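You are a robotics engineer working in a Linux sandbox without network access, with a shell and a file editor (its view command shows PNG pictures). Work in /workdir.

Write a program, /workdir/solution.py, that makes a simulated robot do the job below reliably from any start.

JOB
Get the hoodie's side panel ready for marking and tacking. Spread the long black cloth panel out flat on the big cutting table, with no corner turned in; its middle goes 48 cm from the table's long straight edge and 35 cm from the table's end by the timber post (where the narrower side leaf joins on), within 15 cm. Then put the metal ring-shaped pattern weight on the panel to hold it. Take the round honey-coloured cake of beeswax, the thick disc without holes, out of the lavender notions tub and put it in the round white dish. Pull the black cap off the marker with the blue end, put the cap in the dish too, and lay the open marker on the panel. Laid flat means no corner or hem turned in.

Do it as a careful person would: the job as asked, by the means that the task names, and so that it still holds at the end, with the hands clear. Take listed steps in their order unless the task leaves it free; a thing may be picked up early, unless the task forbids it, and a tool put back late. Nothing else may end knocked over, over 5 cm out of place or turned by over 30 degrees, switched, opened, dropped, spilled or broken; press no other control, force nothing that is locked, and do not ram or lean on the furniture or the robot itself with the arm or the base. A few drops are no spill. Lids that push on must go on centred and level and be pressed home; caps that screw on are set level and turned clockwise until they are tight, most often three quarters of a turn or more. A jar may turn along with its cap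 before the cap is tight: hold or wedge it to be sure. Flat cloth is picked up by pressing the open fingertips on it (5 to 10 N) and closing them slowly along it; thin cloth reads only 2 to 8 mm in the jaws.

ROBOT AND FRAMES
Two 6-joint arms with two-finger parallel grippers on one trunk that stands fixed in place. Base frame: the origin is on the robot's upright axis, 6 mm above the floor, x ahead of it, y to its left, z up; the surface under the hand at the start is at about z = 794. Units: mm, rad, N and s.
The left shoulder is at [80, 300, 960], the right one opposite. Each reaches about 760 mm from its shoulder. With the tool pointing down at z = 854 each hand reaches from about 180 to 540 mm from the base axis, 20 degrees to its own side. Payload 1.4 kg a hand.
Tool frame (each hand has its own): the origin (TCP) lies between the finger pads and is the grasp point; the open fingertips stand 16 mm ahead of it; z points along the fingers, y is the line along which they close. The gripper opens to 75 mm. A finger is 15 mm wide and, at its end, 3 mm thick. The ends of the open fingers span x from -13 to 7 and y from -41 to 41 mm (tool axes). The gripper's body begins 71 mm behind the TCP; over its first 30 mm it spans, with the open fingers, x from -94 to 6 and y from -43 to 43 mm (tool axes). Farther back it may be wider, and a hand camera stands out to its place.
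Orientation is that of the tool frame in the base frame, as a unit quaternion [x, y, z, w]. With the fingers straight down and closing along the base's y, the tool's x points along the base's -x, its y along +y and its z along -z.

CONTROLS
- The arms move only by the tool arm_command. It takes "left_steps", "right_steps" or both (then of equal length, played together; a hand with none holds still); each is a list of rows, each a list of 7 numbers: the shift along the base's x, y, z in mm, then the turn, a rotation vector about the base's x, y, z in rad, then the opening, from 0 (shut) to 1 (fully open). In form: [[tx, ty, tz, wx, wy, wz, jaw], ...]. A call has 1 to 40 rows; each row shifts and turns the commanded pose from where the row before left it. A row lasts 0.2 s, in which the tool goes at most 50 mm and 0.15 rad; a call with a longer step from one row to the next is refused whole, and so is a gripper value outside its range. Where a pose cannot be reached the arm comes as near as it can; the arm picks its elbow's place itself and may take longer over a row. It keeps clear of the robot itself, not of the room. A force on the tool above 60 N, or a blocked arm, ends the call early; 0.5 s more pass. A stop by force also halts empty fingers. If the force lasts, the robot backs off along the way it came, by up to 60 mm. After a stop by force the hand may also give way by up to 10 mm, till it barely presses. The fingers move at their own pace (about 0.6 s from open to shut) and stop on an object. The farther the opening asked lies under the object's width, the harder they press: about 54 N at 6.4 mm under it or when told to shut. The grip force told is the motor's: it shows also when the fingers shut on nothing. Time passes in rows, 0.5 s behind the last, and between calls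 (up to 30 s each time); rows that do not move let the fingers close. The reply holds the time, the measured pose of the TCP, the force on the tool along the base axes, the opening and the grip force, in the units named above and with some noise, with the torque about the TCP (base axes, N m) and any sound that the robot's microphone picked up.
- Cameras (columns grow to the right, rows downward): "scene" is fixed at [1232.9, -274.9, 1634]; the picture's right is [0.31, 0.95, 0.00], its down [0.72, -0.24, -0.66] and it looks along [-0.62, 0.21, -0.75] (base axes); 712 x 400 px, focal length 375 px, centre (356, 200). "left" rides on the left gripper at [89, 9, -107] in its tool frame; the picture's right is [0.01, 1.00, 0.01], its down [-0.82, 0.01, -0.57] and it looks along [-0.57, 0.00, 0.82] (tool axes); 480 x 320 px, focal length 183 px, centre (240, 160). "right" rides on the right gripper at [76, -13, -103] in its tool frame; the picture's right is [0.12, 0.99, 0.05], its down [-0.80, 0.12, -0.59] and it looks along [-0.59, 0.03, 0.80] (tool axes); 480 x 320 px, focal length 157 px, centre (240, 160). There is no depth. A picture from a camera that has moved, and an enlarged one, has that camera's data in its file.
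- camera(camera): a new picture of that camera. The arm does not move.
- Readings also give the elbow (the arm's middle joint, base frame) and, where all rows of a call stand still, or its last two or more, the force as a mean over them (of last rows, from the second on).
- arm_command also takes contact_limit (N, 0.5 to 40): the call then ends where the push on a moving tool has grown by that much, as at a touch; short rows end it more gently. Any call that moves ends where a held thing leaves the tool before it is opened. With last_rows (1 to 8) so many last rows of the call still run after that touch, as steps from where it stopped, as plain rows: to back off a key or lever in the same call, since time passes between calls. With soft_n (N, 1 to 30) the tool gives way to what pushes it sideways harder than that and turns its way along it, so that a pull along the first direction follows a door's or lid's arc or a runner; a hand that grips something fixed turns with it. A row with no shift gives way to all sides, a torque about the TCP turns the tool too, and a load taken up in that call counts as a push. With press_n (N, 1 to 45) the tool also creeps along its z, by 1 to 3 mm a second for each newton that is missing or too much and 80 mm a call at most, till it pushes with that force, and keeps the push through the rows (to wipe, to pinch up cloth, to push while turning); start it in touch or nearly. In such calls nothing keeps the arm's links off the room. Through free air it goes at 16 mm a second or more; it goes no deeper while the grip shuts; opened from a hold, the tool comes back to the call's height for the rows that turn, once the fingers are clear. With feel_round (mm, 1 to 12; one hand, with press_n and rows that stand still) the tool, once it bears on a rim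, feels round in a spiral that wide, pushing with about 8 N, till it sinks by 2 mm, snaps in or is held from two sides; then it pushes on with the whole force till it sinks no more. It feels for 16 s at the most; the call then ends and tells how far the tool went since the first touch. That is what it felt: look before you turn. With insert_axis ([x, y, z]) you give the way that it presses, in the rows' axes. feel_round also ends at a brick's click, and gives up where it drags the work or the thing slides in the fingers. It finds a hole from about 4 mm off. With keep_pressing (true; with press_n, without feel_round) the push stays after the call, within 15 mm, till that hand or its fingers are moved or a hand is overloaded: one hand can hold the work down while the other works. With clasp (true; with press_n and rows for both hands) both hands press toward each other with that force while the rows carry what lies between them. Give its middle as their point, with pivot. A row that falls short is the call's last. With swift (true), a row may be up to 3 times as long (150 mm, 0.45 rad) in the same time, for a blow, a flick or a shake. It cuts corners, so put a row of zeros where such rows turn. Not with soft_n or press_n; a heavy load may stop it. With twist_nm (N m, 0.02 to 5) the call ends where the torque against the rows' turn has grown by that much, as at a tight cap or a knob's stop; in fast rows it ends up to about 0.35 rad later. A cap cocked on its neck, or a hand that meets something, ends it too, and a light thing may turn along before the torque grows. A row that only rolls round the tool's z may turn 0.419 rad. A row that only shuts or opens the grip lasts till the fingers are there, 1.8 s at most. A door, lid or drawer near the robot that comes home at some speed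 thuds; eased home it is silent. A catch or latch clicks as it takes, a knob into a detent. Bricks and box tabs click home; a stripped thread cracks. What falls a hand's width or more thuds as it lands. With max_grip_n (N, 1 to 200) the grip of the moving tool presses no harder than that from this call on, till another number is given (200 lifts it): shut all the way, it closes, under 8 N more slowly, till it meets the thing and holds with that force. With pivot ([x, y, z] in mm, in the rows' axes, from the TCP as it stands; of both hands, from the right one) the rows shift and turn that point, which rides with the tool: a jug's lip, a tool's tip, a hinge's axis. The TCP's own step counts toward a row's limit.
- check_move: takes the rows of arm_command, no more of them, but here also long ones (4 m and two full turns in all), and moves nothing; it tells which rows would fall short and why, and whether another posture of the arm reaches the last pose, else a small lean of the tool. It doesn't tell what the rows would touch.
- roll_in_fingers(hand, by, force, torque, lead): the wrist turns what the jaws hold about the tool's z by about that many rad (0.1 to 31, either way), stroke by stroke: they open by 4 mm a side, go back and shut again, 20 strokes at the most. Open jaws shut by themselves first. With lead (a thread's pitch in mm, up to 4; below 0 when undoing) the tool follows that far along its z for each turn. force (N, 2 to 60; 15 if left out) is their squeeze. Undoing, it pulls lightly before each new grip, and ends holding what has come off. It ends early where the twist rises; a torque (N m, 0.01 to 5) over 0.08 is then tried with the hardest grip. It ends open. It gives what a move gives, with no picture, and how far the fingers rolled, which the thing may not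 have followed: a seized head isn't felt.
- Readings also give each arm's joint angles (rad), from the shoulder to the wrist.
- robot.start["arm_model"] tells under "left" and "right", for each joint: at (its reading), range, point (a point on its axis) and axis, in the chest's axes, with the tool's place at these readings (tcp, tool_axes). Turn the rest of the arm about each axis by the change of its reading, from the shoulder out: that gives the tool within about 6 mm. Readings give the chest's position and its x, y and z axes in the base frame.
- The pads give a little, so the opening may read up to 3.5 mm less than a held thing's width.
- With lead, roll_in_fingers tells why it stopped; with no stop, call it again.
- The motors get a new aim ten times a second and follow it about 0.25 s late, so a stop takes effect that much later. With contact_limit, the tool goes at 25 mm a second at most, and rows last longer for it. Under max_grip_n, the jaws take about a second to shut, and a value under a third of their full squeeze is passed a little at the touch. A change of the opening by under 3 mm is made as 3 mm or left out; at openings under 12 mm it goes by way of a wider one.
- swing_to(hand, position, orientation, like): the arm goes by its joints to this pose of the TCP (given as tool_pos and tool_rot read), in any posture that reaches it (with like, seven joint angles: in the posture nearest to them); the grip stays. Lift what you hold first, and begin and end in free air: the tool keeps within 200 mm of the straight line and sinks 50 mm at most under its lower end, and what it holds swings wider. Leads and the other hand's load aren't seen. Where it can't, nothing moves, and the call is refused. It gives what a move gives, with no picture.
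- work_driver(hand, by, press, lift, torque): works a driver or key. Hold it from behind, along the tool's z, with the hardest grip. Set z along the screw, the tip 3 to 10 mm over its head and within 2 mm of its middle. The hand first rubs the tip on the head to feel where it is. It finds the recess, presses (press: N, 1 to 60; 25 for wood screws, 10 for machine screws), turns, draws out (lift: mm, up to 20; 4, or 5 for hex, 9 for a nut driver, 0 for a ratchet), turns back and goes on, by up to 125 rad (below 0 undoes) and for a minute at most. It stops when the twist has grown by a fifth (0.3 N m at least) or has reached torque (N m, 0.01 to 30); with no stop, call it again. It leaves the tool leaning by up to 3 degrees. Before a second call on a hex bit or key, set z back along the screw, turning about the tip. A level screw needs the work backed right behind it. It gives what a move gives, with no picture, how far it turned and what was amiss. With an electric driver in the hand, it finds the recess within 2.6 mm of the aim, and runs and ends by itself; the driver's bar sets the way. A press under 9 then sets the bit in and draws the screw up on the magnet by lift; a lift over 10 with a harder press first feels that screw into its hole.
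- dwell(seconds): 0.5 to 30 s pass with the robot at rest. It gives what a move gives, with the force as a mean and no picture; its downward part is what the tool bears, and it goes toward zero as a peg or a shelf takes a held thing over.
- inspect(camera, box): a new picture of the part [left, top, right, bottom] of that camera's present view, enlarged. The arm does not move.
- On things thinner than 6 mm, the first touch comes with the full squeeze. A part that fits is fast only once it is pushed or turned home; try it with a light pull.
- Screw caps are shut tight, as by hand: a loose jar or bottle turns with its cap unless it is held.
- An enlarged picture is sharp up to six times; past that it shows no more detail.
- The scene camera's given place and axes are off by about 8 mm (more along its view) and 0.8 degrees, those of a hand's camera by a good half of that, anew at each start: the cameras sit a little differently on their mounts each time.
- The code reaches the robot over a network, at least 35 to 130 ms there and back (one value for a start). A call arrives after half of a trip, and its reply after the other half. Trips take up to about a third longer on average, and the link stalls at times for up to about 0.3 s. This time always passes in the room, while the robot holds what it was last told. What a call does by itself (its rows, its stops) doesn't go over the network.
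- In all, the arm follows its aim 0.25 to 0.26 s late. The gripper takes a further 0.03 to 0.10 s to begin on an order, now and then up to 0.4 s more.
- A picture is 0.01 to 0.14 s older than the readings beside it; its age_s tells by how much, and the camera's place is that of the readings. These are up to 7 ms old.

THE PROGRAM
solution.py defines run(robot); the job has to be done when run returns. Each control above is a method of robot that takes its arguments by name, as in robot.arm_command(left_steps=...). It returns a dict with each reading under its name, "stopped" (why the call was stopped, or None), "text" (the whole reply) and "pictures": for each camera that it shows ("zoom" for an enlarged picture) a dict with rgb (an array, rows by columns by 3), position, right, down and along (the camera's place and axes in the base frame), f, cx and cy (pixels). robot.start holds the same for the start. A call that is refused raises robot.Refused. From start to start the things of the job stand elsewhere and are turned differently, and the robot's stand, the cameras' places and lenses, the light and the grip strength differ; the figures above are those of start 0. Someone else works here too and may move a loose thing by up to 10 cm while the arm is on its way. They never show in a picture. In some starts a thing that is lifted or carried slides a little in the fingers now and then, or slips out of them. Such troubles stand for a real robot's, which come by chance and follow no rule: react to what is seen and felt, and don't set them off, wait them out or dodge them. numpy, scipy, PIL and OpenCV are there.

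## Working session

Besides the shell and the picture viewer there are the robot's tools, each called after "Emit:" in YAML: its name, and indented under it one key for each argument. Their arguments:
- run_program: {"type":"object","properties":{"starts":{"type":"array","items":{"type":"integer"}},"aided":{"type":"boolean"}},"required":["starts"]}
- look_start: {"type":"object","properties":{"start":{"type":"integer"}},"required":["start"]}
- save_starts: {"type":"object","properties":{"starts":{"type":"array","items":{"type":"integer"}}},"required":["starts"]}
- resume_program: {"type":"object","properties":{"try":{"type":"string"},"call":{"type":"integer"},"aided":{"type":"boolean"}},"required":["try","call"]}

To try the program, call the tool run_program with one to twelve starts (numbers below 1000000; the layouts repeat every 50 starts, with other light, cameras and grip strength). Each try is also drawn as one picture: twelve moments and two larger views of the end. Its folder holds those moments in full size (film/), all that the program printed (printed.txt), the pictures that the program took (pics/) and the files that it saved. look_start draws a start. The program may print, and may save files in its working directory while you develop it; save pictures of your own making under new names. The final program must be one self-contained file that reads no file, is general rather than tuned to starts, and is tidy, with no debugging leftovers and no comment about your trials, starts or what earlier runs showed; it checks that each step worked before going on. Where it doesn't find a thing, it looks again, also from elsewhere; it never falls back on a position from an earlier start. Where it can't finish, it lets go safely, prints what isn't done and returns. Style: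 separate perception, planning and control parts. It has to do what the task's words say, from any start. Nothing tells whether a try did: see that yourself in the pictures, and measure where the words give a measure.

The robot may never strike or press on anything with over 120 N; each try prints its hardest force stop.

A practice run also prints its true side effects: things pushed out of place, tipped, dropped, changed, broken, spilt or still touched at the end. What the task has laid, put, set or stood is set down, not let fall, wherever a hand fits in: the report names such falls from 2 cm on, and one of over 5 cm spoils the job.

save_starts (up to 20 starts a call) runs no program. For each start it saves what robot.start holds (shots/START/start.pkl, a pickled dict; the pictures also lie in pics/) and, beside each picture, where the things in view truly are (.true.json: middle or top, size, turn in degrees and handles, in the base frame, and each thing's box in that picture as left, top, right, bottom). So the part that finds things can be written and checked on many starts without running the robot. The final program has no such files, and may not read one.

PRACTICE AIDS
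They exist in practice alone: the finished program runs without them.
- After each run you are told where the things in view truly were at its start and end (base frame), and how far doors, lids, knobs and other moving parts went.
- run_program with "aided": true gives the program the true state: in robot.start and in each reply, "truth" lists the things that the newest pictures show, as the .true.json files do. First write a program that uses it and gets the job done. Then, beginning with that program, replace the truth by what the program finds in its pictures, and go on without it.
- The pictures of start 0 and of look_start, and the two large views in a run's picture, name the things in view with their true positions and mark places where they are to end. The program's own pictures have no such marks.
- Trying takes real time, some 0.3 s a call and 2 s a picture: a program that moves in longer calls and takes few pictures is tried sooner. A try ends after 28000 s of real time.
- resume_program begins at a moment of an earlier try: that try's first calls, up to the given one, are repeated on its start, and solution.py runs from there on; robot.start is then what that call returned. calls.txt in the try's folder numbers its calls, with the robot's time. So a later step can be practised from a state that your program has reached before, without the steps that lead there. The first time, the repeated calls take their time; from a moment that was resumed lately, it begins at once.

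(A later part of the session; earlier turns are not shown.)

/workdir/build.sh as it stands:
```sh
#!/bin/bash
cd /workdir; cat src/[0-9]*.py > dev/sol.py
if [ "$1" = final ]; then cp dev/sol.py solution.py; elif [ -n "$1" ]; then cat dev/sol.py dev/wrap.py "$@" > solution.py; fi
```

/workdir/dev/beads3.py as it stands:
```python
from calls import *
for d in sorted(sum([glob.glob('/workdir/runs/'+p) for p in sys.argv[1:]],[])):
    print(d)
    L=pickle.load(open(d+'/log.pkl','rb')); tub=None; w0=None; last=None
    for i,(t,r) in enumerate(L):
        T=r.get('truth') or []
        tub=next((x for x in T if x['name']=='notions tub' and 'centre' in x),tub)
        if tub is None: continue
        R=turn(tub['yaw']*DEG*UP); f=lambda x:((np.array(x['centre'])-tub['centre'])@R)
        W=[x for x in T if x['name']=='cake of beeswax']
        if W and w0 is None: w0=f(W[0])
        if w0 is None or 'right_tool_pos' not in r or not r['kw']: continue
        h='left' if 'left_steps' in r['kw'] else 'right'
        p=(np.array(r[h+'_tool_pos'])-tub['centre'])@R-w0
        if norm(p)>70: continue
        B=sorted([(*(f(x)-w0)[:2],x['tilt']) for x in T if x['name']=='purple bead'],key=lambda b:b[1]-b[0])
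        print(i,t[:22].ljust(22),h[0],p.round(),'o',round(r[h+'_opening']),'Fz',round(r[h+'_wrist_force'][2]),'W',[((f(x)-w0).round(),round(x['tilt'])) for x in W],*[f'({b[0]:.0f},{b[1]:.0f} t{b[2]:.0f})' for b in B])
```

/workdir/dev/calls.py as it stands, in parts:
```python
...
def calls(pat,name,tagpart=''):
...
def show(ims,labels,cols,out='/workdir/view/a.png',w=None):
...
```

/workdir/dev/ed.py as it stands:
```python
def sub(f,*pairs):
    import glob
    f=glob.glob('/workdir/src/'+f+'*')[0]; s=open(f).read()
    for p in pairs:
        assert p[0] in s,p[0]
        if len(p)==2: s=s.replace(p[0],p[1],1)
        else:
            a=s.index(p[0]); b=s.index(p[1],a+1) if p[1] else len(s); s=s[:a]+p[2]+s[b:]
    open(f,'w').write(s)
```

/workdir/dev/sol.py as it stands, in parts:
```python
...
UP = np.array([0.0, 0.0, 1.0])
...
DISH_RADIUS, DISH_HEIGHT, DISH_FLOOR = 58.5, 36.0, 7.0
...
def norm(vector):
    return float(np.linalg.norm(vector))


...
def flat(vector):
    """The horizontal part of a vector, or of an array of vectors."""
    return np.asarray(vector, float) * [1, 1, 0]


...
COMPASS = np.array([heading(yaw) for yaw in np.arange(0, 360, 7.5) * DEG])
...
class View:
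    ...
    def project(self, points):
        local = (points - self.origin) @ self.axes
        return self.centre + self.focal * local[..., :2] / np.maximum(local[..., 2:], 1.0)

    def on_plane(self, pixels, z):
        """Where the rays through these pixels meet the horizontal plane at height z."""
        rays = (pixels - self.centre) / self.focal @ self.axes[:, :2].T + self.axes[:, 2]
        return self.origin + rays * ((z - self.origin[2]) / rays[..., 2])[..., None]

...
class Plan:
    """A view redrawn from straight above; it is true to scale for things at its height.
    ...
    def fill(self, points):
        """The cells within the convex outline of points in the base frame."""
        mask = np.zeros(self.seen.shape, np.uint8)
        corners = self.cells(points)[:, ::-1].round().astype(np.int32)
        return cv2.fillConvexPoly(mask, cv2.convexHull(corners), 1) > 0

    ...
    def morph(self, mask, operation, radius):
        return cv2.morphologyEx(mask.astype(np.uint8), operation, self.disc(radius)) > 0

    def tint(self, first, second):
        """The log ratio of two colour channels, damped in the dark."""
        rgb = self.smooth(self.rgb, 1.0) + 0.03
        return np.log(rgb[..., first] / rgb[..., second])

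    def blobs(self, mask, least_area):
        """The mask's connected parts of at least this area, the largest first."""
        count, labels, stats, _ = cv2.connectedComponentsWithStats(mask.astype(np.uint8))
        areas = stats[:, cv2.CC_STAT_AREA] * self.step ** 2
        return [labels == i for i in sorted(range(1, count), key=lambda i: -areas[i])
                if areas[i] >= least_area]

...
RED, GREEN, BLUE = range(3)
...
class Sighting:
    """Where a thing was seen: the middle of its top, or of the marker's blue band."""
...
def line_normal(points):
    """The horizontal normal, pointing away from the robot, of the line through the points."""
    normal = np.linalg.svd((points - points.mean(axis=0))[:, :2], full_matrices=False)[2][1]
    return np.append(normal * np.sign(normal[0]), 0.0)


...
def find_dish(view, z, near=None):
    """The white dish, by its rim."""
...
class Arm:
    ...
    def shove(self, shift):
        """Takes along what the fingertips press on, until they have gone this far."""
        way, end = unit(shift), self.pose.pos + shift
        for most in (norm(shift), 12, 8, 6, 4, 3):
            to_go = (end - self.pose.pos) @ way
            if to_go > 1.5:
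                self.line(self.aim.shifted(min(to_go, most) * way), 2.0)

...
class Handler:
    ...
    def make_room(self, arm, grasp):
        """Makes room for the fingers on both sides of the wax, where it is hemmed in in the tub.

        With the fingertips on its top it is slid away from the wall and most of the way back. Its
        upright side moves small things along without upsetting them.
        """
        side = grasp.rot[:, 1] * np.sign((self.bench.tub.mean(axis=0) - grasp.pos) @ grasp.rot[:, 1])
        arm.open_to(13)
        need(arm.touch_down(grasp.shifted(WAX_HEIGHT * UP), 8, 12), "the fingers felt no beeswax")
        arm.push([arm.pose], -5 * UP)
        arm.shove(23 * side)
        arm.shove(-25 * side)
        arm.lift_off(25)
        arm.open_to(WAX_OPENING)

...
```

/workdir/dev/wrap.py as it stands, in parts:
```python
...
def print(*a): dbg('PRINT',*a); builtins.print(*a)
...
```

Emit:
run_program:
  starts: [104,107,109,103,114,115]
  aided: true

```text
start 104: the program ran to its end; ended at 120 s after 84 calls; force stops 0; side effects: pattern weight lies mostly off the cloth; marker blue lies mostly off the cloth; picture: runs/024_start104/film.png
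truly, at the start (base frame, mm): black side panel middle [446.0, -488.0, 802.0], its own corners [[279.0, -421.0, 801.0], [273.0, -533.0, 801.0], [610.0, -548.0, 801.0], [616.0, -436.0, 801.0]], 100% lying open; left end of the cutting table top [696.0, -252.0, 800.0], turned -91.0 degrees; pattern weight middle [421.0, -332.0, 804.0], turned -173.0 degrees; cake of beeswax middle [415.0, 11.0, 812.0], turned -3.0 degrees; sorting dish top [414.0, -152.0, 807.0], turned -77.0 degrees; fabric marker middle [305.0, -359.0, 808.0], turned -97.0 degrees; thread cone middle [348.0, 147.0, 849.0], turned -101.0 degrees; thimble middle [317.0, 104.0, 814.0], turned -101.0 degrees; spare button middle [286.0, 103.0, 805.0], turned -71.0 degrees; ribbed plastic tag middle [346.0, 57.0, 806.0], turned -126.0 degrees; marker cap middle [251.0, -351.0, 808.0], turned -97.0 degrees; big purple bead middle [370.0, 10.0, 812.0], turned -101.0 degrees; spare button middle [288.0, 136.0, 806.0], turned -101.0 degrees; chalk pencil middle [384.0, -11.0, 809.0], turned 81.0 degrees; spool of thread middle [337.0, 203.0, 829.0], turned -101.0 degrees; sorting dish middle [414.0, -152.0, 818.0], turned -77.0 degrees
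truly, at the end (base frame, mm): black side panel middle [446.0, -488.0, 802.0], its own corners [[279.0, -421.0, 801.0], [273.0, -533.0, 801.0], [610.0, -548.0, 801.0], [616.0, -436.0, 801.0]], 100% lying open; left end of the cutting table top [696.0, -252.0, 800.0], turned -91.0 degrees; pattern weight middle [421.0, -332.0, 804.0], turned -173.0 degrees; cake of beeswax middle [428.0, -151.0, 815.0], turned 5.0 degrees; sorting dish top [421.0, -150.0, 807.0], turned -77.0 degrees; fabric marker middle [305.0, -359.0, 808.0], turned -97.0 degrees; big purple bead middle [377.0, 15.0, 812.0], turned -101.0 degrees; purple bead middle [391.0, 29.0, 809.0], turned -101.0 degrees; chalk pencil middle [392.0, -6.0, 809.0], turned 81.0 degrees; purple bead middle [392.0, 47.0, 809.0], turned -100.0 degrees; ribbed plastic tag middle [353.0, 63.0, 806.0], turned -126.0 degrees; purple bead middle [406.0, 63.0, 809.0], turned -103.0 degrees; purple bead middle [425.0, 65.0, 809.0], turned -116.0 degrees; thread cone middle [475.0, 36.0, 836.0], turned 35.0 degrees; thimble middle [324.0, 109.0, 814.0], turned -101.0 degrees; thread cone middle [355.0, 152.0, 849.0], turned -101.0 degrees

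start 107: the program ran to its end; ended at 130 s after 94 calls; force stops 0; side effects: pattern weight lies mostly off the cloth; marker blue lies mostly off the cloth; picture: runs/024_start107/film.png
truly, at the start (base frame, mm): black side panel middle [469.0, -446.0, 799.0], its own corners [[303.0, -379.0, 799.0], [297.0, -491.0, 799.0], [634.0, -506.0, 799.0], [640.0, -394.0, 799.0]], 100% lying open; left end of the cutting table top [720.0, -210.0, 797.0], turned -91.0 degrees; pattern weight middle [465.0, -261.0, 801.0], turned 134.0 degrees; cake of beeswax middle [434.0, 59.0, 809.0], turned 48.0 degrees; sorting dish top [434.0, -125.0, 804.0], turned -78.0 degrees; fabric marker middle [328.0, -316.0, 805.0], turned -90.0 degrees; thimble middle [339.0, 156.0, 812.0], turned -103.0 degrees; spare button middle [309.0, 156.0, 802.0], turned -73.0 degrees; big purple bead middle [389.0, 60.0, 810.0], turned -103.0 degrees; ribbed plastic tag middle [366.0, 108.0, 803.0], turned -128.0 degrees; sorting dish middle [434.0, -125.0, 815.0], turned -78.0 degrees; thread cone middle [372.0, 197.0, 846.0], turned -103.0 degrees; spare button middle [311.0, 189.0, 803.0], turned -103.0 degrees; chalk pencil middle [403.0, 38.0, 807.0], turned 79.0 degrees; marker cap middle [273.0, -315.0, 805.0], turned -90.0 degrees; thread cone middle [487.0, 77.0, 833.0], turned 33.0 degrees
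truly, at the end (base frame, mm): black side panel middle [469.0, -446.0, 799.0], its own corners [[303.0, -379.0, 799.0], [297.0, -491.0, 799.0], [634.0, -506.0, 799.0], [640.0, -394.0, 799.0]], 100% lying open; left end of the cutting table top [720.0, -210.0, 797.0], turned -91.0 degrees; pattern weight middle [477.0, -316.0, 801.0], turned 135.0 degrees; cake of beeswax middle [446.0, -126.0, 812.0], turned 62.0 degrees; sorting dish top [440.0, -124.0, 804.0], turned -78.0 degrees; fabric marker middle [328.0, -316.0, 805.0], turned -90.0 degrees; big purple bead middle [389.0, 60.0, 810.0], turned -103.0 degrees; purple bead middle [403.0, 73.0, 806.0], turned -103.0 degrees; chalk pencil middle [403.0, 38.0, 807.0], turned 79.0 degrees; purple bead middle [407.0, 89.0, 806.0], turned -102.0 degrees; purple bead middle [421.0, 105.0, 806.0], turned -102.0 degrees; ribbed plastic tag middle [366.0, 108.0, 803.0], turned -128.0 degrees; purple bead middle [437.0, 107.0, 806.0], turned -113.0 degrees; thread cone middle [487.0, 77.0, 833.0], turned 33.0 degrees; thimble middle [340.0, 156.0, 812.0], turned -103.0 degrees; thread cone middle [372.0, 198.0, 846.0], turned -103.0 degrees

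start 109: the program ran to its end; ended at 126 s after 92 calls; force stops 0; side effects: pattern weight lies mostly off the cloth; marker blue lies mostly off the cloth; picture: runs/024_start109/film.png
truly, at the start (base frame, mm): black side panel middle [494.0, -447.0, 798.0], its own corners [[325.0, -386.0, 798.0], [323.0, -498.0, 798.0], [660.0, -500.0, 798.0], [662.0, -389.0, 798.0]], 100% lying open; left end of the cutting table top [736.0, -202.0, 797.0], turned -89.0 degrees; pattern weight middle [450.0, -298.0, 801.0], turned 34.0 degrees; cake of beeswax middle [488.0, 34.0, 809.0], turned -158.0 degrees; sorting dish top [451.0, -124.0, 804.0], turned -102.0 degrees; fabric marker middle [328.0, -311.0, 804.0], turned -83.0 degrees; spool of thread middle [410.0, 246.0, 826.0], turned -83.0 degrees; spool of thread middle [354.0, 192.0, 826.0], turned -83.0 degrees; spool of thread middle [402.0, 206.0, 826.0], turned -83.0 degrees; thread cone middle [463.0, 222.0, 846.0], turned -83.0 degrees; thread cone middle [382.0, 142.0, 846.0], turned -83.0 degrees; spool of thread middle [466.0, 270.0, 826.0], turned -83.0 degrees; marker cap middle [273.0, -317.0, 804.0], turned -83.0 degrees; sorting dish middle [451.0, -124.0, 815.0], turned -102.0 degrees; spare button middle [328.0, 113.0, 802.0], turned -83.0 degrees; card of bias binding middle [448.0, 147.0, 806.0], turned -75.0 degrees
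truly, at the end (base frame, mm): black side panel middle [494.0, -447.0, 798.0], its own corners [[325.0, -386.0, 798.0], [323.0, -498.0, 798.0], [660.0, -500.0, 798.0], [662.0, -389.0, 798.0]], 100% lying open; left end of the cutting table top [736.0, -202.0, 797.0], turned -89.0 degrees; pattern weight middle [450.0, -298.0, 801.0], turned 34.0 degrees; cake of beeswax middle [460.0, -129.0, 812.0], turned -177.0 degrees; sorting dish top [453.0, -127.0, 804.0], turned -103.0 degrees; fabric marker middle [328.0, -311.0, 804.0], turned -83.0 degrees; ribbed plastic tag middle [408.0, 57.0, 803.0], turned -108.0 degrees; thimble middle [366.0, 92.0, 811.0], turned -83.0 degrees; big purple bead middle [445.0, 20.0, 809.0], turned -83.0 degrees; purple bead middle [450.0, 53.0, 806.0], turned -81.0 degrees; purple bead middle [454.0, 36.0, 806.0], turned -83.0 degrees; thread cone middle [382.0, 142.0, 846.0], turned -83.0 degrees; spare button middle [337.0, 82.0, 802.0], turned -53.0 degrees; purple bead middle [458.0, 70.0, 806.0], turned -87.0 degrees; chalk pencil middle [466.0, 4.0, 806.0], turned 99.0 degrees; purple bead middle [475.0, 78.0, 806.0], turned -93.0 degrees

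start 103: the program ran to its end; ended at 117 s after 89 calls; force stops 0; side effects: pattern weight lies mostly off the cloth; marker blue lies mostly off the cloth; picture: runs/024_start103/film.png
truly, at the start (base frame, mm): black side panel middle [477.0, -463.0, 801.0], its own corners [[311.0, -395.0, 801.0], [304.0, -507.0, 801.0], [640.0, -524.0, 801.0], [647.0, -413.0, 801.0]], 100% lying open; left end of the cutting table top [729.0, -229.0, 800.0], turned -91.0 degrees; pattern weight middle [473.0, -269.0, 804.0], turned -36.0 degrees; cake of beeswax middle [501.0, 29.0, 812.0], turned 86.0 degrees; sorting dish top [447.0, -137.0, 807.0], turned -88.0 degrees; fabric marker middle [332.0, -333.0, 807.0], turned -91.0 degrees; spool of thread middle [410.0, 236.0, 829.0], turned -79.0 degrees; spool of thread middle [463.0, 263.0, 829.0], turned -79.0 degrees; thread cone middle [464.0, 216.0, 849.0], turned -79.0 degrees; spool of thread middle [404.0, 195.0, 829.0], turned -79.0 degrees; spool of thread middle [357.0, 178.0, 829.0], turned -79.0 degrees; marker cap middle [278.0, -331.0, 807.0], turned -91.0 degrees; reel of ribbon middle [523.0, 254.0, 811.0], turned -79.0 degrees; thread cone middle [389.0, 130.0, 849.0], turned -79.0 degrees; sorting dish middle [447.0, -137.0, 818.0], turned -88.0 degrees; card of bias binding middle [454.0, 139.0, 809.0], turned -71.0 degrees
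truly, at the end (base frame, mm): black side panel middle [477.0, -463.0, 801.0], its own corners [[311.0, -395.0, 801.0], [304.0, -507.0, 801.0], [640.0, -524.0, 801.0], [647.0, -413.0, 801.0]], 100% lying open; left end of the cutting table top [729.0, -229.0, 800.0], turned -91.0 degrees; pattern weight middle [473.0, -269.0, 804.0], turned -36.0 degrees; cake of beeswax middle [456.0, -142.0, 815.0], turned 68.0 degrees; sorting dish top [453.0, -138.0, 807.0], turned -86.0 degrees; fabric marker middle [332.0, -333.0, 807.0], turned -91.0 degrees; ribbed plastic tag middle [419.0, 47.0, 806.0], turned -104.0 degrees; thimble middle [376.0, 80.0, 814.0], turned -79.0 degrees; big purple bead middle [459.0, 12.0, 812.0], turned -79.0 degrees; purple bead middle [467.0, 30.0, 809.0], turned -79.0 degrees; purple bead middle [463.0, 47.0, 809.0], turned -72.0 degrees; spare button middle [347.0, 67.0, 805.0], turned -49.0 degrees; thread cone middle [389.0, 131.0, 849.0], turned -79.0 degrees; purple bead middle [470.0, 65.0, 809.0], turned -77.0 degrees; chalk pencil middle [481.0, -2.0, 809.0], turned 103.0 degrees; spare button middle [336.0, 99.0, 805.0], turned -79.0 degrees

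start 114: the program ran to its end; ended at 111 s after 81 calls; force stops 0; side effects: pattern weight lies mostly off the cloth; marker blue lies mostly off the cloth; picture: runs/024_start114/film.png
truly, at the start (base frame, mm): black side panel middle [467.0, -440.0, 801.0], its own corners [[303.0, -368.0, 801.0], [293.0, -479.0, 801.0], [629.0, -506.0, 801.0], [639.0, -395.0, 801.0]], 100% lying open; left end of the cutting table top [726.0, -213.0, 799.0], turned -93.0 degrees; pattern weight middle [343.0, -210.0, 803.0], turned -77.0 degrees; cake of beeswax middle [451.0, 72.0, 811.0], turned -12.0 degrees; sorting dish top [430.0, -101.0, 806.0], turned -113.0 degrees; fabric marker middle [329.0, -303.0, 807.0], turned -82.0 degrees; spool of thread middle [377.0, 266.0, 828.0], turned -103.0 degrees; spool of thread middle [427.0, 263.0, 828.0], turned -103.0 degrees; spool of thread middle [448.0, 298.0, 828.0], turned -103.0 degrees; thread cone middle [387.0, 209.0, 848.0], turned -103.0 degrees; thread cone middle [490.0, 258.0, 848.0], turned -103.0 degrees; spool of thread middle [508.0, 302.0, 828.0], turned -103.0 degrees; card of bias binding middle [451.0, 192.0, 809.0], turned -95.0 degrees; marker cap middle [275.0, -309.0, 807.0], turned -82.0 degrees; spare button middle [327.0, 200.0, 805.0], turned -103.0 degrees; thimble middle [355.0, 167.0, 814.0], turned -103.0 degrees
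truly, at the end (base frame, mm): black side panel middle [467.0, -440.0, 801.0], its own corners [[303.0, -368.0, 801.0], [293.0, -479.0, 801.0], [629.0, -506.0, 801.0], [639.0, -395.0, 801.0]], 100% lying open; left end of the cutting table top [726.0, -213.0, 799.0], turned -93.0 degrees; pattern weight middle [343.0, -210.0, 803.0], turned -77.0 degrees; cake of beeswax middle [444.0, -103.0, 814.0], turned 3.0 degrees; sorting dish top [434.0, -103.0, 806.0], turned -113.0 degrees; fabric marker middle [329.0, -303.0, 807.0], turned -82.0 degrees; big purple bead middle [406.0, 72.0, 812.0], turned -103.0 degrees; purple bead middle [420.0, 85.0, 808.0], turned -103.0 degrees; purple bead middle [424.0, 99.0, 808.0], turned -99.0 degrees; ribbed plastic tag middle [383.0, 120.0, 805.0], turned -128.0 degrees; chalk pencil middle [420.0, 50.0, 809.0], turned 80.0 degrees; purple bead middle [434.0, 117.0, 808.0], turned -102.0 degrees; thimble middle [355.0, 167.0, 814.0], turned -103.0 degrees; purple bead middle [453.0, 122.0, 808.0], turned -108.0 degrees; thread cone middle [504.0, 90.0, 835.0], turned 34.0 degrees; thread cone middle [387.0, 209.0, 848.0], turned -103.0 degrees

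start 115: the program ran to its end; ended at 113 s after 83 calls; force stops 0; side effects: pattern weight lies mostly off the cloth; marker blue lies mostly off the cloth; picture: runs/024_start115/film.png
truly, at the start (base frame, mm): black side panel middle [504.0, -451.0, 797.0], its own corners [[333.0, -397.0, 797.0], [336.0, -509.0, 797.0], [673.0, -498.0, 797.0], [670.0, -386.0, 797.0]], 100% lying open; left end of the cutting table top [736.0, -196.0, 796.0], turned -87.0 degrees; pattern weight middle [386.0, -249.0, 800.0], turned 72.0 degrees; cake of beeswax middle [488.0, 48.0, 808.0], turned -81.0 degrees; sorting dish top [428.0, -116.0, 803.0], turned -88.0 degrees; fabric marker middle [341.0, -322.0, 803.0], turned -95.0 degrees; spool of thread middle [376.0, 244.0, 825.0], turned -74.0 degrees; thread cone middle [432.0, 229.0, 845.0], turned -74.0 degrees; spool of thread middle [375.0, 203.0, 825.0], turned -74.0 degrees; spool of thread middle [330.0, 181.0, 825.0], turned -74.0 degrees; spool of thread middle [427.0, 277.0, 825.0], turned -74.0 degrees; thread cone middle [366.0, 137.0, 845.0], turned -74.0 degrees; sorting dish middle [428.0, -116.0, 814.0], turned -88.0 degrees; marker cap middle [287.0, -316.0, 803.0], turned -95.0 degrees; reel of ribbon middle [487.0, 274.0, 807.0], turned -74.0 degrees; card of bias binding middle [430.0, 153.0, 805.0], turned -66.0 degrees
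truly, at the end (base frame, mm): black side panel middle [504.0, -451.0, 797.0], its own corners [[333.0, -397.0, 797.0], [336.0, -509.0, 797.0], [673.0, -498.0, 797.0], [670.0, -386.0, 797.0]], 100% lying open; left end of the cutting table top [736.0, -196.0, 796.0], turned -87.0 degrees; pattern weight middle [386.0, -249.0, 800.0], turned 72.0 degrees; cake of beeswax middle [437.0, -124.0, 811.0], turned -111.0 degrees; sorting dish top [436.0, -120.0, 803.0], turned -89.0 degrees; fabric marker middle [341.0, -322.0, 803.0], turned -95.0 degrees; ribbed plastic tag middle [405.0, 57.0, 802.0], turned -99.0 degrees; big purple bead middle [449.0, 26.0, 808.0], turned -74.0 degrees; thimble middle [358.0, 85.0, 810.0], turned -74.0 degrees; purple bead middle [449.0, 60.0, 805.0], turned -75.0 degrees; purple bead middle [455.0, 44.0, 805.0], turned -74.0 degrees; thread cone middle [366.0, 137.0, 845.0], turned -74.0 degrees; purple bead middle [454.0, 79.0, 805.0], turned -77.0 degrees; spare button middle [332.0, 69.0, 801.0], turned -44.0 degrees; chalk pencil middle [472.0, 14.0, 805.0], turned 109.0 degrees; purple bead middle [469.0, 89.0, 805.0], turned -80.0 degrees
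```

```bash
cd /workdir/dev && python3 beads2.py '024*'; python3 beads3.py '024*' | sed 's/array//g' | grep -E "runs|push<|lift_off<make|grip<|open_to<take|ease<" | cut -c1-150
```

```text
024_start103 psi 118 tub 0 B(-5,-7 t0 y7) C(-12,-7 t0 y2) D(-14,-4 t0 y-8)
024_start104 psi 117 tub 9 B(-5,-8 t0 y1) C(-13,-8 t0 y-2) D(-16,-2 t0 y-15)
024_start107 psi 116 tub 1 B(-3,-6 t0 y1) C(-11,-6 t0 y1) D(-15,-3 t0 y-10)
024_start109 psi 126 tub 0 B(-5,-8 t0 y2) C(-10,-9 t0 y-4) D(-14,-3 t0 y-10)
024_start114 psi 117 tub 0 B(-2,-6 t0 y4) C(-11,-9 t0 y1) D(-17,-5 t0 y-5)
024_start115 psi 128 tub 0 B(-4,-7 t0 y-1) C(-10,-7 t0 y-3) D(-13,-2 t0 y-6)
/workdir/runs/024_start103
39 push<make_room<take<fe r [-4. -1. 28.] o 12 Fz 6 W [(([-1.,  2.,  0.]), 0)] (-6,-32 t0) (-19,-27 t0) (-30,-17 t0) (-32,-4 t0)
48 lift_off<make_room<tak r [-4. -4. 32.] o 12 Fz -2 W [(([-3.,  1.,  0.]), 0)] (-6,-32 t0) (-25,-34 t0) (-41,-23 t0) (-46,-7 t0)
64 open_to<take<fetch<mov r [-6.  0. 13.] o 46 Fz 4 W [(([-2.,  0.,  0.]), 0)] (-6,-33 t0) (-25,-34 t0) (-41,-24 t0) (-46,-8 t0)
67 line<ease<take<fetch   r [-6.  0. 12.] o 46 Fz 6 W [(([-2.,  0.,  0.]), 0)] (-6,-33 t0) (-25,-34 t0) (-41,-24 t0) (-46,-8 t0)
68 grip<take<fetch<move_w r [-5.  1. 12.] o 43 Fz 4 W [(([-1.,  2.,  0.]), 0)] (-7,-33 t0) (-25,-34 t0) (-41,-24 t0) (-46,-8 t0)
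/workdir/runs/024_start104
36 push<make_room<take<fe r [-1. -5. 20.] o 13 Fz 7 W [(([-1.,  1.,  0.]), 0)] (-6,-33 t0) (-19,-27 t0) (-29,-17 t0) (-32,-4 t0)
43 lift_off<make_room<tak r [-1. -3. 23.] o 13 Fz -2 W [(([-3.,  3.,  0.]), 0)] (-6,-33 t0) (-25,-36 t0) (-42,-24 t0) (-47,-7 t0)
59 open_to<take<fetch<mov r [ 0. -3.  5.] o 46 Fz 6 W [(([-7.,  1.,  0.]), 0)] (-6,-33 t0) (-24,-35 t0) (-42,-24 t0) (-47,-6 t0)
62 line<ease<take<fetch   r [-0. -4.  4.] o 46 Fz 7 W [(([-8.,  0.,  0.]), 0)] (-6,-33 t0) (-25,-35 t0) (-42,-24 t0) (-47,-7 t0)
63 grip<take<fetch<move_w r [-1. -4.  4.] o 43 Fz 5 W [(([-8.,  0.,  0.]), 0)] (-6,-33 t0) (-24,-35 t0) (-42,-24 t0) (-48,-6 t0)
/workdir/runs/024_start107
44 push<make_room<take<fe r [-6. -7. 26.] o 13 Fz 4 W [(([-1.,  1.,  0.]), 0)] (-7,-33 t0) (-19,-27 t0) (-30,-17 t0) (-32,-4 t0)
53 lift_off<make_room<tak r [-5. -6. 29.] o 13 Fz -2 W [(([-3.,  1.,  0.]), 0)] (-7,-33 t0) (-23,-33 t0) (-42,-23 t0) (-47,-8 t0)
69 open_to<take<fetch<mov r [-9. -6. 11.] o 46 Fz 4 W [(([-9., -1.,  0.]), 0)] (-7,-33 t0) (-23,-33 t0) (-42,-23 t0) (-47,-8 t0)
72 line<ease<take<fetch   r [-8. -7. 10.] o 45 Fz 6 W [(([-8., -1.,  0.]), 0)] (-6,-33 t0) (-22,-33 t0) (-41,-23 t0) (-46,-8 t0)
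73 grip<take<fetch<move_w r [-9. -6. 11.] o 43 Fz 4 W [(([-9., -1.,  0.]), 0)] (-6,-33 t0) (-22,-33 t0) (-41,-23 t0) (-46,-8 t0)
/workdir/runs/024_start109
45 push<make_room<take<fe r [-15.   6.  36.] o 13 Fz 5 W [(([-2.,  3.,  0.]), 0)] (-6,-34 t0) (-18,-27 t0) (-29,-17 t0) (-32,-4 t0)
52 lift_off<make_room<tak r [-10.   4.  42.] o 13 Fz -2 W [(([-1.,  1.,  0.]), 0)] (-6,-34 t0) (-23,-35 t0) (-39,-25 t0) (-44,-8 t0)
68 open_to<take<fetch<mov r [-13.   5.  21.] o 46 Fz 6 W [(([1., 3., 0.]), 0)] (-6,-34 t0) (-23,-35 t0) (-39,-25 t0) (-45,-8 t0)
71 line<ease<take<fetch   r [-13.   5.  21.] o 46 Fz 6 W [(([1., 3., 0.]), 0)] (-6,-34 t0) (-23,-35 t0) (-39,-25 t0) (-45,-8 t0)
72 grip<take<fetch<move_w r [-13.   5.  21.] o 43 Fz 7 W [(([1., 4., 0.]), 0)] (-6,-34 t0) (-23,-35 t0) (-39,-25 t0) (-45,-8 t0)
/workdir/runs/024_start114
33 push<make_room<take<fe r [ 3.  1. 24.] o 13 Fz 5 W [(([-4.,  3.,  0.]), 0)] (-6,-33 t0) (-18,-27 t0) (-29,-18 t0) (-32,-4 t0)
40 lift_off<make_room<tak r [ 6.  2. 25.] o 13 Fz -2 W [(([-4.,  3.,  0.]), 0)] (-6,-33 t0) (-20,-32 t0) (-39,-26 t0) (-49,-9 t0)
56 open_to<take<fetch<mov r [2. 2. 8.] o 46 Fz 4 W [(([-4.,  3.,  0.]), 0)] (-6,-33 t0) (-20,-32 t0) (-39,-26 t0) (-49,-9 t0)
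59 line<ease<take<fetch   r [2. 2. 8.] o 46 Fz 6 W [(([-4.,  3.,  0.]), 0)] (-6,-33 t0) (-20,-32 t0) (-40,-27 t0) (-49,-9 t0)
60 grip<take<fetch<move_w r [1. 4. 8.] o 42 Fz 5 W [(([-5.,  5.,  0.]), 0)] (-6,-33 t0) (-20,-32 t0) (-40,-27 t0) (-49,-9 t0)
/workdir/runs/024_start115
35 push<make_room<take<fe r [-14.   2.  37.] o 13 Fz 4 W [(([-1.,  1.,  0.]), 0)] (-5,-33 t0) (-18,-27 t0) (-29,-17 t0) (-31,-5 t0)
44 lift_off<make_room<tak r [-14.  -2.  44.] o 13 Fz -1 W [(([-3., -2.,  0.]), 0)] (-5,-33 t0) (-22,-34 t0) (-39,-24 t0) (-45,-7 t0)
59 open_to<take<fetch<mov r [-16.   7.  23.] o 46 Fz 4 W [(([ 1., -0.,  0.]), 0)] (-5,-33 t0) (-22,-34 t0) (-39,-24 t0) (-45,-7 t0)
62 line<ease<take<fetch   r [-16.   7.  22.] o 46 Fz 5 W [(([ 1., -0.,  0.]), 0)] (-5,-33 t0) (-22,-34 t0) (-39,-24 t0) (-45,-7 t0)
63 grip<take<fetch<move_w r [-15.   8.  22.] o 43 Fz 3 W [(([2., 0., 0.]), 0)] (-5,-33 t0) (-22,-34 t0) (-39,-24 t0) (-45,-7 t0)
```

```bash
cd /workdir && python3 - <<'E'
import sys; sys.path.insert(0,'dev')
from ed import sub
sub('60',("arm.shove(23 * side)","arm.shove(25 * side)"),("arm.shove(-25 * side)","arm.shove(-24 * side)"))
E
cat src/20_view.py; sed -n '1,78p' src/30_find.py; sed -n '/^def circle_score/,/^def fit_outlines/p;/^def find_marker/,$p' src/30_find.py; sed -n 18,50p src/10_base.py
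```

```text
# ======================================================================================
# Perception: cameras and plan views
# ======================================================================================

@dataclass
class View:
    """A picture with its camera; `hidden` marks the pixels that the robot itself covers."""
    rgb: np.ndarray
    origin: np.ndarray
    axes: np.ndarray                      # columns: right, down, along
    focal: float
    centre: np.ndarray
    hidden: np.ndarray

    @classmethod
    def of(cls, picture):
        rgb = np.asarray(picture["rgb"], np.float32)
        axes = np.column_stack([picture[key] for key in ("right", "down", "along")])
        return cls(rgb, np.array(picture["position"], float), axes, picture["f"],
                   np.array([picture["cx"], picture["cy"]]) - 0.5,
                   np.zeros(rgb.shape[:2], np.uint8))

    def moved(self, pivot, rotation, shift):
        """The same picture, with its camera turned about a pivot and shifted."""
        return replace(self, origin=pivot + rotation @ (self.origin - pivot) + shift,
                       axes=rotation @ self.axes)

    def depth(self, points):
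        return (points - self.origin) @ self.axes[:, 2]

    def project(self, points):
        local = (points - self.origin) @ self.axes
        return self.centre + self.focal * local[..., :2] / np.maximum(local[..., 2:], 1.0)

    def on_plane(self, pixels, z):
        """Where the rays through these pixels meet the horizontal plane at height z."""
        rays = (pixels - self.centre) / self.focal @ self.axes[:, :2].T + self.axes[:, 2]
        return self.origin + rays * ((z - self.origin[2]) / rays[..., 2])[..., None]

    def hide(self, parts, margin):
        """Marks convex parts as covering the picture, with a margin in mm around them."""
        for part in parts:
            ahead = part[self.depth(part) > 8]
            if len(ahead) >= 3:
                outline = cv2.convexHull(self.project(ahead).astype(np.int32))
                pad = margin * self.focal / self.depth(ahead).max()
                cv2.fillConvexPoly(self.hidden, outline, 1)
                cv2.polylines(self.hidden, [outline], True, 1, int(min(2 * pad + 1, 200)))


class Plan:
    """A view redrawn from straight above; it is true to scale for things at its height.

    Rows run along the heading `yaw`, columns to the left of it. Colours are relative to the
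    table's white.
    """

    def __init__(self, view, middle, half_size, step, yaw=0.0):
        self.step = step
        self.axes = np.array([heading(yaw), heading(yaw + np.pi / 2)])
        half_size = np.broadcast_to(half_size, 2)
        self.corner = np.asarray(middle, float) - half_size @ self.axes
        self.points = self.world(np.stack(np.indices((2 * half_size / step).astype(int) + 1), -1))
        pixels = np.clip(view.project(self.points), -9, 9999).astype(np.float32)
        blur = 0.35 * step * view.focal / max(norm(middle - view.origin), 1.0)
        rgb = cv2.remap(cv2.GaussianBlur(view.rgb, (0, 0), blur), pixels, None, cv2.INTER_LINEAR,
                        borderMode=cv2.BORDER_REPLICATE)
        covered = cv2.remap(view.hidden, pixels, None, cv2.INTER_NEAREST, borderValue=1)
        self.seen = (covered == 0) & (view.depth(self.points) > 10)
        sample = rgb[self.seen] if self.seen.any() else rgb.reshape(-1, 3)
        paleness = sample.min(axis=1)
        white = np.median(sample[paleness >= np.percentile(paleness, 75)], axis=0)
        self.rgb = (rgb + 4) / (white + 4)
        self.grey = self.rgb.mean(axis=2)

    def world(self, cells):
        return self.corner + self.step * np.asarray(cells, float) @ self.axes

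    def cells(self, points):
        return (points - self.corner) @ self.axes.T / self.step

    def sample(self, layer, points):
        """A layer's values under points in the base frame."""
        cells = np.moveaxis(self.cells(np.atleast_2d(points)), -1, 0)
        return ndimage.map_coordinates(np.asarray(layer, float), cells, order=1, mode="nearest")

    def fill(self, points):
        """The cells within the convex outline of points in the base frame."""
        mask = np.zeros(self.seen.shape, np.uint8)
        corners = self.cells(points)[:, ::-1].round().astype(np.int32)
        return cv2.fillConvexPoly(mask, cv2.convexHull(corners), 1) > 0

    def smooth(self, layer, size):
        return cv2.GaussianBlur(layer.astype(np.float32), (0, 0), size / self.step)

    def disc(self, radius):
        width = 2 * int(round(radius / self.step)) + 1
        return cv2.getStructuringElement(cv2.MORPH_ELLIPSE, (width, width))

    def morph(self, mask, operation, radius):
        return cv2.morphologyEx(mask.astype(np.uint8), operation, self.disc(radius)) > 0

    def tint(self, first, second):
        """The log ratio of two colour channels, damped in the dark."""
        rgb = self.smooth(self.rgb, 1.0) + 0.03
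        return np.log(rgb[..., first] / rgb[..., second])

    def blobs(self, mask, least_area):
        """The mask's connected parts of at least this area, the largest first."""
        count, labels, stats, _ = cv2.connectedComponentsWithStats(mask.astype(np.uint8))
        areas = stats[:, cv2.CC_STAT_AREA] * self.step ** 2
        return [labels == i for i in sorted(range(1, count), key=lambda i: -areas[i])
                if areas[i] >= least_area]

    def outline(self, mask):
        contours, _ = cv2.findContours(mask.astype(np.uint8), cv2.RETR_EXTERNAL,
                                       cv2.CHAIN_APPROX_NONE)
        return self.world(max(contours, key=len)[:, 0, ::-1])

    def edge_field(self):
        """Edges as complex numbers: twice the angle of their normal, and a strength up to 1.

        Whether an edge runs from dark to bright or the other way makes no difference.
        """
        image = self.smooth(np.log(self.rgb + 0.1), max(0.8, 0.6 * self.step))
        along, across = np.gradient(image, self.step, axis=(0, 1))
        field = ((along + 1j * across) ** 2).mean(axis=2)
        power = (along ** 2 + across ** 2).mean(axis=2)
        clear = self.morph(self.seen, cv2.MORPH_ERODE, 2 * self.step)
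        noise = 6 * np.percentile(power[clear], 30) if clear.any() else 1.0
        return clear * field / (power + noise + 0.006 ** 2)


# ======================================================================================
# Perception: finding the things
# ======================================================================================

RED, GREEN, BLUE = range(3)
WORK_MIDDLE, WORK_HALF_SIZE = np.array([540.0, -100.0, 0.0]), (420, 640)
HEIGHT_DOUBT = 25.0                       # how far a thing may lie off its expected height


@dataclass
class Edge:
    """The table's long straight edge: a point on it and the way into the table."""
    point: np.ndarray
    inward: np.ndarray

    def goal(self, end):
        """Where the panel's middle belongs, given a point on the table's end."""
        along = np.cross(UP, self.inward)
        return (self.point + GOAL_FROM_EDGE * self.inward
                + ((end - self.point) @ along - GOAL_FROM_END) * along)


@dataclass
class Panel:
    middle: np.ndarray
    yaw: float                            # of the long side, pointing away from the robot
    length: float
    area: float
    outline: np.ndarray

    def moved(self, middle, yaw):
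        outline = middle + (self.outline - self.middle) @ turn((yaw - self.yaw) * UP).T
        return replace(self, middle=middle, yaw=yaw, outline=outline)

    def shortfall(self, spread):
        """For each way of the compass, how far its hem falls short of the spread panel's."""
        spread = spread.moved(self.middle, self.yaw)
        return (spread.outline @ COMPASS.T).max(axis=0) - (self.outline @ COMPASS.T).max(axis=0)


@dataclass
class Sighting:
    """Where a thing was seen: the middle of its top, or of the marker's blue band."""
    pos: np.ndarray
    axis: np.ndarray = None               # of a long thing; on the marker, toward its tip
    up: np.ndarray = None                 # the true vertical, as a close view shows it
    capped: bool = False


def plan_for(view, z, near=None, reach=140.0):
    """A plan at height z: of the whole work area, or a finer one around a place."""
    if near is None:
        return Plan(view, at_height(WORK_MIDDLE, z), WORK_HALF_SIZE, 2.0)
    return Plan(view, at_height(near, z), reach, 1.0)


def black_mask(plan):
    return plan.seen & (plan.smooth(plan.grey, plan.step / 2) < 0.42)


def tub_mask(plan):
    """The cells that the lavender tub covers."""
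    lavender = plan.seen & (plan.tint(BLUE, RED) > 0.2) & (plan.rgb[..., BLUE] > 0.27)
    lavender &= (plan.tint(BLUE, GREEN) > 0.16) & (plan.grey < 0.85)
    lavender = plan.morph(plan.morph(lavender, cv2.MORPH_OPEN, 3), cv2.MORPH_CLOSE, 8)
    mask = np.zeros(lavender.shape, np.uint8)
    for blob in plan.blobs(lavender, 1500)[:1]:
        cv2.fillConvexPoly(mask, cv2.convexHull(cv2.findNonZero(blob.astype(np.uint8))), 1)
    return mask > 0


def find_tub(view, table_z):
    """The outline of the tub's rim, or None."""
    plan = Plan(view, at_height(WORK_MIDDLE, table_z + TUB_HEIGHT), WORK_HALF_SIZE, 3.0)
    mask = tub_mask(plan)
    return plan.outline(mask) if mask.sum() * plan.step ** 2 > 60000 else None

def circle_score(plan, field, radius, slack):
    """For each cell, how fully a circle of this radius around it is drawn by edges (0 to 1)."""
    half = int((radius + 3 * slack) / plan.step) + 1
    rows, columns = np.mgrid[-half:half + 1, -half:half + 1] * plan.step
    weight = np.exp(-0.5 * ((np.hypot(rows, columns) - radius) / slack) ** 2)
    kernel = weight / weight.sum() * np.exp(2j * np.arctan2(columns, rows))
    return sum(cv2.filter2D(part(field).astype(np.float32), -1, part(kernel).astype(np.float32),
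                            borderType=cv2.BORDER_CONSTANT) for part in (np.real, np.imag))


def best_circle(view, plan, score_at, least):
    """The best round thing in a plan, or None if its score is under `least`.

    A thing that looks too large is nearer than the plan's height, so a close view also tells
    how high it lies. `score_at` gives the scores of all cells for an apparent scale.
    """
    steps = int(np.clip(HEIGHT_DOUBT / (view.origin[2] - plan.corner[2]), 0, 0.25) / 0.02) + 1
    scales = np.exp(0.02 * np.arange(-steps, steps + 1))
    scores = np.array([score_at(scale) for scale in scales])
    if scores.max() < least:
        return None
    cell = np.unravel_index(scores.argmax(), scores.shape)[1:]
    close = np.linalg.norm(plan.points - plan.points[cell], axis=2) < 5
    weights = np.maximum(scores[:, close] - 0.8 * scores.max(), 0) ** 2
    place = np.average(plan.points[close], axis=0, weights=weights.sum(axis=0))
    scale = np.average(scales, weights=weights.sum(axis=1)) if steps > 6 else 1.0
    return Sighting(view.origin + (place - view.origin) / scale)


def fit_outlines(view, guess, outlines, doubt, lean):
def find_marker(view, z, near=None):
    """The lying marker with the blue end: a blue band with a white barrel running from it."""
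    plan = plan_for(view, z, near, 200.0)
    blue = plan.seen & (plan.tint(BLUE, RED) > 0.3) & (plan.tint(BLUE, GREEN) > 0.17)
    blue &= (plan.rgb[..., BLUE] > 0.3) & ~plan.morph(tub_mask(plan), cv2.MORPH_DILATE, 8)
    field, blueness = plan.edge_field(), plan.tint(BLUE, RED) - 0.25
    yaws = np.arange(0, 360, 1.0) * DEG
    axes = np.array([heading(yaw) for yaw in yaws])

    def strip(layer, band, start, end, aside=0.0):
        """The layer's mean along a stretch of the marker, for each way that it might point."""
        points = band + np.linspace(start, end, 16)[:, None, None] * axes
        return plan.sample(layer, points + aside * np.cross(UP, axes)).mean(axis=0)

    best_score, best = 0.4, None
    for blob in plan.blobs(blue, 40)[:12]:
        if blob.sum() * plan.step ** 2 > 700:
            continue
        band = np.average(plan.points[blob], axis=0, weights=blueness[blob])
        sides = np.mean([np.max([-strip(field.real, band, 12, 80, side * aside) * np.cos(2 * yaws)
                                 - strip(field.imag, band, 12, 80, side * aside) * np.sin(2 * yaws)
                                 for aside in (7, 8.5, 10)], axis=0) for side in (-1, 1)], axis=0)
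        white = strip((plan.grey > 0.35) | ~plan.seen, band, 15, 78)
        cap = np.mean([strip(black_mask(plan), band, BAND_TO_CAP + 6, BAND_TO_CAP + 28, aside)
                       for aside in (-7, -4, 0, 4, 7)], axis=0)
        beside = np.mean([strip(black_mask(plan), band, BAND_TO_CAP, BAND_TO_CAP + 20, aside)
                          for aside in (-16, -13, 13, 16)], axis=0)
        score = (sides + np.maximum(cap - beside, 0)) * (white > 0.85)
        score = ndimage.gaussian_filter1d(score, 1.0, mode="wrap")
        way = score.argmax()
        if score[way] > best_score:
            best_score = score[way]
            best = Sighting(band, axes[way], capped=cap[way] - beside[way] > 0.55)
    return best


def find_cap(view, z, near=None):
    """The marker's cap: a black stub that stands out from pale surroundings."""
    plan = plan_for(view, z, near)
    black, stubs = plan.morph(black_mask(plan), cv2.MORPH_CLOSE, 2), []
    for blob in plan.blobs(plan.morph(black, cv2.MORPH_OPEN, 4), 230):
        around = plan.morph(blob, cv2.MORPH_DILATE, 8) & ~plan.morph(blob, cv2.MORPH_DILATE, 4)
        if blob.sum() * plan.step ** 2 < 1700 and np.mean(plan.grey[around] > 0.42) > 0.75:
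            points = plan.points[blob]
            stubs.append(Sighting(points.mean(axis=0), np.cross(UP, line_normal(points))))
    expected = WORK_MIDDLE if near is None else near
    return min(stubs, key=lambda stub: norm(flat(stub.pos - expected)), default=None)


def cap_scores(view, expected, axis, places):
    """For places near an expected one, how well a view shows a black cap on a white barrel there.

    One or the other of the two stands out from whatever lies behind.
    """
    across, way = unit(np.cross(axis, UP)), unit(view.origin - expected)
    rim = expected + CAP_RADIUS * COMPASS[:, :2] @ [across, np.cross(axis, across)]
    facing = view.moved(expected, turn(np.arccos(way[2]) * unit(np.cross(way, UP))), 0)
    plan = Plan(facing, expected, 110, 1.0)
    cap, barrel = (plan.fill(facing.on_plane(view.project(np.vstack(
        [rim + end * CAP_LENGTH * axis for end in ends])), expected[2]))
        for ends in ((0.5, -0.5), (-0.5, -1.8)))
    marker = cap | barrel
    around_cap, around_barrel = (plan.morph(part, cv2.MORPH_DILATE, 6) & ~marker
                                 for part in (cap, barrel))
    pattern = sum(weight * part / max(part.sum(), 1) for weight, part in (
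        (1, cap), (-0.7, around_cap), (-1, marker & ~cap), (0.7, around_barrel)))
    fit = cv2.filter2D(black_mask(plan).astype(np.float32), -1, pattern)
    fit = plan.smooth(cv2.dilate(fit, plan.disc(2)), 1.5)
    return plan.sample(fit, facing.on_plane(view.project(places), expected[2]))


def find_held_cap(views, grip, axes):
    """The cap of a marker that is gripped near a point and lies along one of these axes."""
    offsets = box(*[np.arange(-39, 40, 1.5)] * 3)
    best_score, best = 0.45, None
    for axis in axes:
        expected = grip + GRIP_TO_CAP * axis
        scores = np.mean([cap_scores(view, expected, axis, expected + offsets) for view in views],
                         axis=0) - (offsets ** 2).sum(axis=1) / 120 ** 2
        dbg('held cap', round(scores.max(), 2), offsets[scores.argmax()])
        if scores.max() > best_score:
            best_score, best = scores.max(), Sighting(expected + offsets[scores.argmax()], axis)
    return best


def find_fingertip(view, tip, root):
    """The pixel of a dark fingertip against a pale background, near where it should be."""
    guess, per_mm = view.project(tip), view.focal / view.depth(tip)
    pixels = np.stack(np.indices(view.hidden.shape)[::-1], -1)
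    window = np.linalg.norm(pixels - guess, axis=2) < 17 * per_mm
    grey = cv2.GaussianBlur(view.rgb.mean(axis=2), (0, 0), 0.2 * per_mm)
    dark, pale = np.percentile(grey[window], [1, 60])
    labels, count = ndimage.label(window & (grey < 0.6 * dark + 0.4 * pale))
    if pale < 1.6 * dark or count == 0:
        return None
    finger = pixels[labels == 1 + np.bincount(labels.ravel())[1:].argmax()]
    ahead = finger @ unit(guess - view.project(root)) / per_mm
    wedge_area = np.sum(ahead > ahead.max() - 6) / per_mm ** 2
    return finger[ahead > ahead.max() - 1].mean(axis=0) if 15 < wedge_area < 45 else None


def find_camera_shift(view, opening):
    """How far a hand's camera sits from its given place; the view is in the tool frame."""
    tips = np.array([[6.0, side * (opening / 2 + 1.2), FINGERTIP] for side in (-1, 1)])
    pixels = [find_fingertip(view, tip, tip * [0, 1.1, -0.7]) for tip in tips]
    if any(pixel is None for pixel in pixels):
        return None
    fit = least_squares(lambda shift: (view.project(tips - shift) - pixels).ravel(), np.zeros(3))
    miss = norm(fit.fun) * view.depth(tips[0]) / view.focal
    return fit.x if miss < 1.5 and norm(fit.x) < 20 else None
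from scipy.spatial.transform import Rotation

DEG = np.pi / 180
UP = np.array([0.0, 0.0, 1.0])

# What the job asks for.
GOAL_FROM_EDGE, GOAL_FROM_END, GOAL_TOLERANCE = 480.0, 350.0, 150.0

# Nominal sizes of the furniture and the things.
TABLE_Z = 794.0
LEAF_WIDTH = 480.0
PANEL_LENGTH, PANEL_WIDTH = 337.0, 112.0
RING_RADIUS, RING_HOLE, RING_HEIGHT = 31.0, 10.5, 8.0
WAX_RADIUS, WAX_TOP_RADIUS, WAX_HEIGHT = 22.0, 20.8, 16.0
WAX_PROFILE = ((19.5, 0), (21.4, 2.5), (21.4, 13.5), (19.5, 16))      # radius, depth under its top
DISH_RADIUS, DISH_HEIGHT, DISH_FLOOR = 58.5, 36.0, 7.0
TUB_HEIGHT, TUB_FLOOR = 52.0, 4.0
MARKER_RADIUS, MARKER_LENGTH, CAP_RADIUS, CAP_LENGTH = 7.5, 127.0, 8.0, 38.0
BAND_TO_END, BAND_TO_CAP = 9.0, 90.0      # from the middle of the marker's blue band
BAND_TO_GRIP = 20.0                       # to where the marker is held
GRIP_TO_CAP = BAND_TO_CAP + CAP_LENGTH / 2 - BAND_TO_GRIP
BAND_HEIGHT = 12.0                        # of what shows of that band, over the table


# ======================================================================================
# Geometry and robot model
# ======================================================================================

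def norm(vector):
    return float(np.linalg.norm(vector))


def unit(vector):
```

```bash
cd /workdir && python3 - <<'E'
import sys; sys.path.insert(0,'dev')
from ed import sub
sub('30',('''def tub_mask(plan):''','''def honey_mask(plan):
    warm, yellow = plan.tint(RED, GREEN), plan.tint(GREEN, BLUE)
    return plan.seen & (warm + yellow > 0.2) & (yellow > 0.09) & (warm > 0) & (warm < 0.4)


def tub_mask(plan):'''),
('''    warm, yellow = plan.tint(RED, GREEN), plan.tint(GREEN, BLUE)
    honey = plan.seen & (warm + yellow > 0.2) & (yellow > 0.09) & (warm > 0) & (warm < 0.4)
    face''','''    face'''),
("cv2.filter2D(honey.astype","cv2.filter2D(honey_mask(plan).astype"),
("plan.seen & (warm + yellow > -0.12)","plan.seen & (plan.tint(RED, BLUE) > -0.12)"),
('''def find_wax(view, z, near=None):''','''def find_in_dish(view, dish, mask_of):
    """What lies in the dish, by its colour alone: it may lean on the wall or be partly hidden."""
    plan = Plan(view, dish - DISH_HEIGHT / 2 * UP, 1.5 * DISH_RADIUS, 1.0)
    rim = view.on_plane(view.project(dish + (DISH_RADIUS - 3) * COMPASS), plan.corner[2])
    for blob in plan.blobs(plan.morph(mask_of(plan) & plan.fill(rim), cv2.MORPH_OPEN, 3), 130):
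        return Sighting(plan.points[blob].mean(axis=0), np.cross(UP, line_normal(plan.points[blob])))
    return None


def find_wax(view, z, near=None):'''))
E
./build.sh; cd dev; cat > t_in.py <<'E'
from calls import *
ims=[];ls=[];A={k:[] for k in ('w1','w0','c1','c0')}
for pat in sys.argv[1:]:
  for lab,v,a,T,(tag,r) in calls(pat,'find_dish'):
    if v.origin[2]<1400 or 'sorting dish' not in T: continue
    d=find_dish(v,*a)
    if not d: continue
    dt=T['sorting dish']; dc=np.array(dt.get('centre') or dt.get('top'))
    bad=False
    for k,name,m in (('w','cake of beeswax',honey_mask),('c','marker cap',black_mask)):
        isin=name in T and norm(flat(np.array(T[name]['centre'])-dc))<55 and T[name]['centre'][2]<dc[2]+25
        plan=Plan(v,d.pos-18*UP,88,1.0); rim=v.on_plane(v.project(d.pos+(DISH_RADIUS-3)*COMPASS),plan.corner[2])
        b=plan.blobs(plan.morph(m(plan)&plan.fill(rim),cv2.MORPH_OPEN,3),1); ar=int(b[0].sum()) if b else 0
        A[k+str(int(isin))].append(ar); bad|=(ar>250)!=isin or (not isin and ar>40)
    if bad: ims.append(plan.rgb[::-1,::-1]*200); ls.append(lab)
for k in A: print(k,len(A[k]),sorted(A[k])[:8],sorted(A[k])[-8:])
if ims: show(ims[:24],ls[:24],6)
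E
python3 t_in.py '017*' '018*' '021*' '022*' '023*' '024*'
```

```text
w1 141 [898, 1456, 1491, 1551, 1580, 1680, 1695, 1695] [2027, 2065, 2068, 2071, 2076, 2202, 2210, 2216]
w0 93 [0, 0, 0, 0, 0, 0, 0, 0] [0, 0, 0, 0, 0, 0, 0, 0]
c1 67 [576, 594, 626, 633, 669, 671, 694, 714] [1457, 1460, 1489, 1492, 1522, 1558, 1566, 1575]
c0 167 [0, 0, 0, 0, 0, 0, 0, 0] [608, 608, 627, 681, 825, 904, 953, 984]
```

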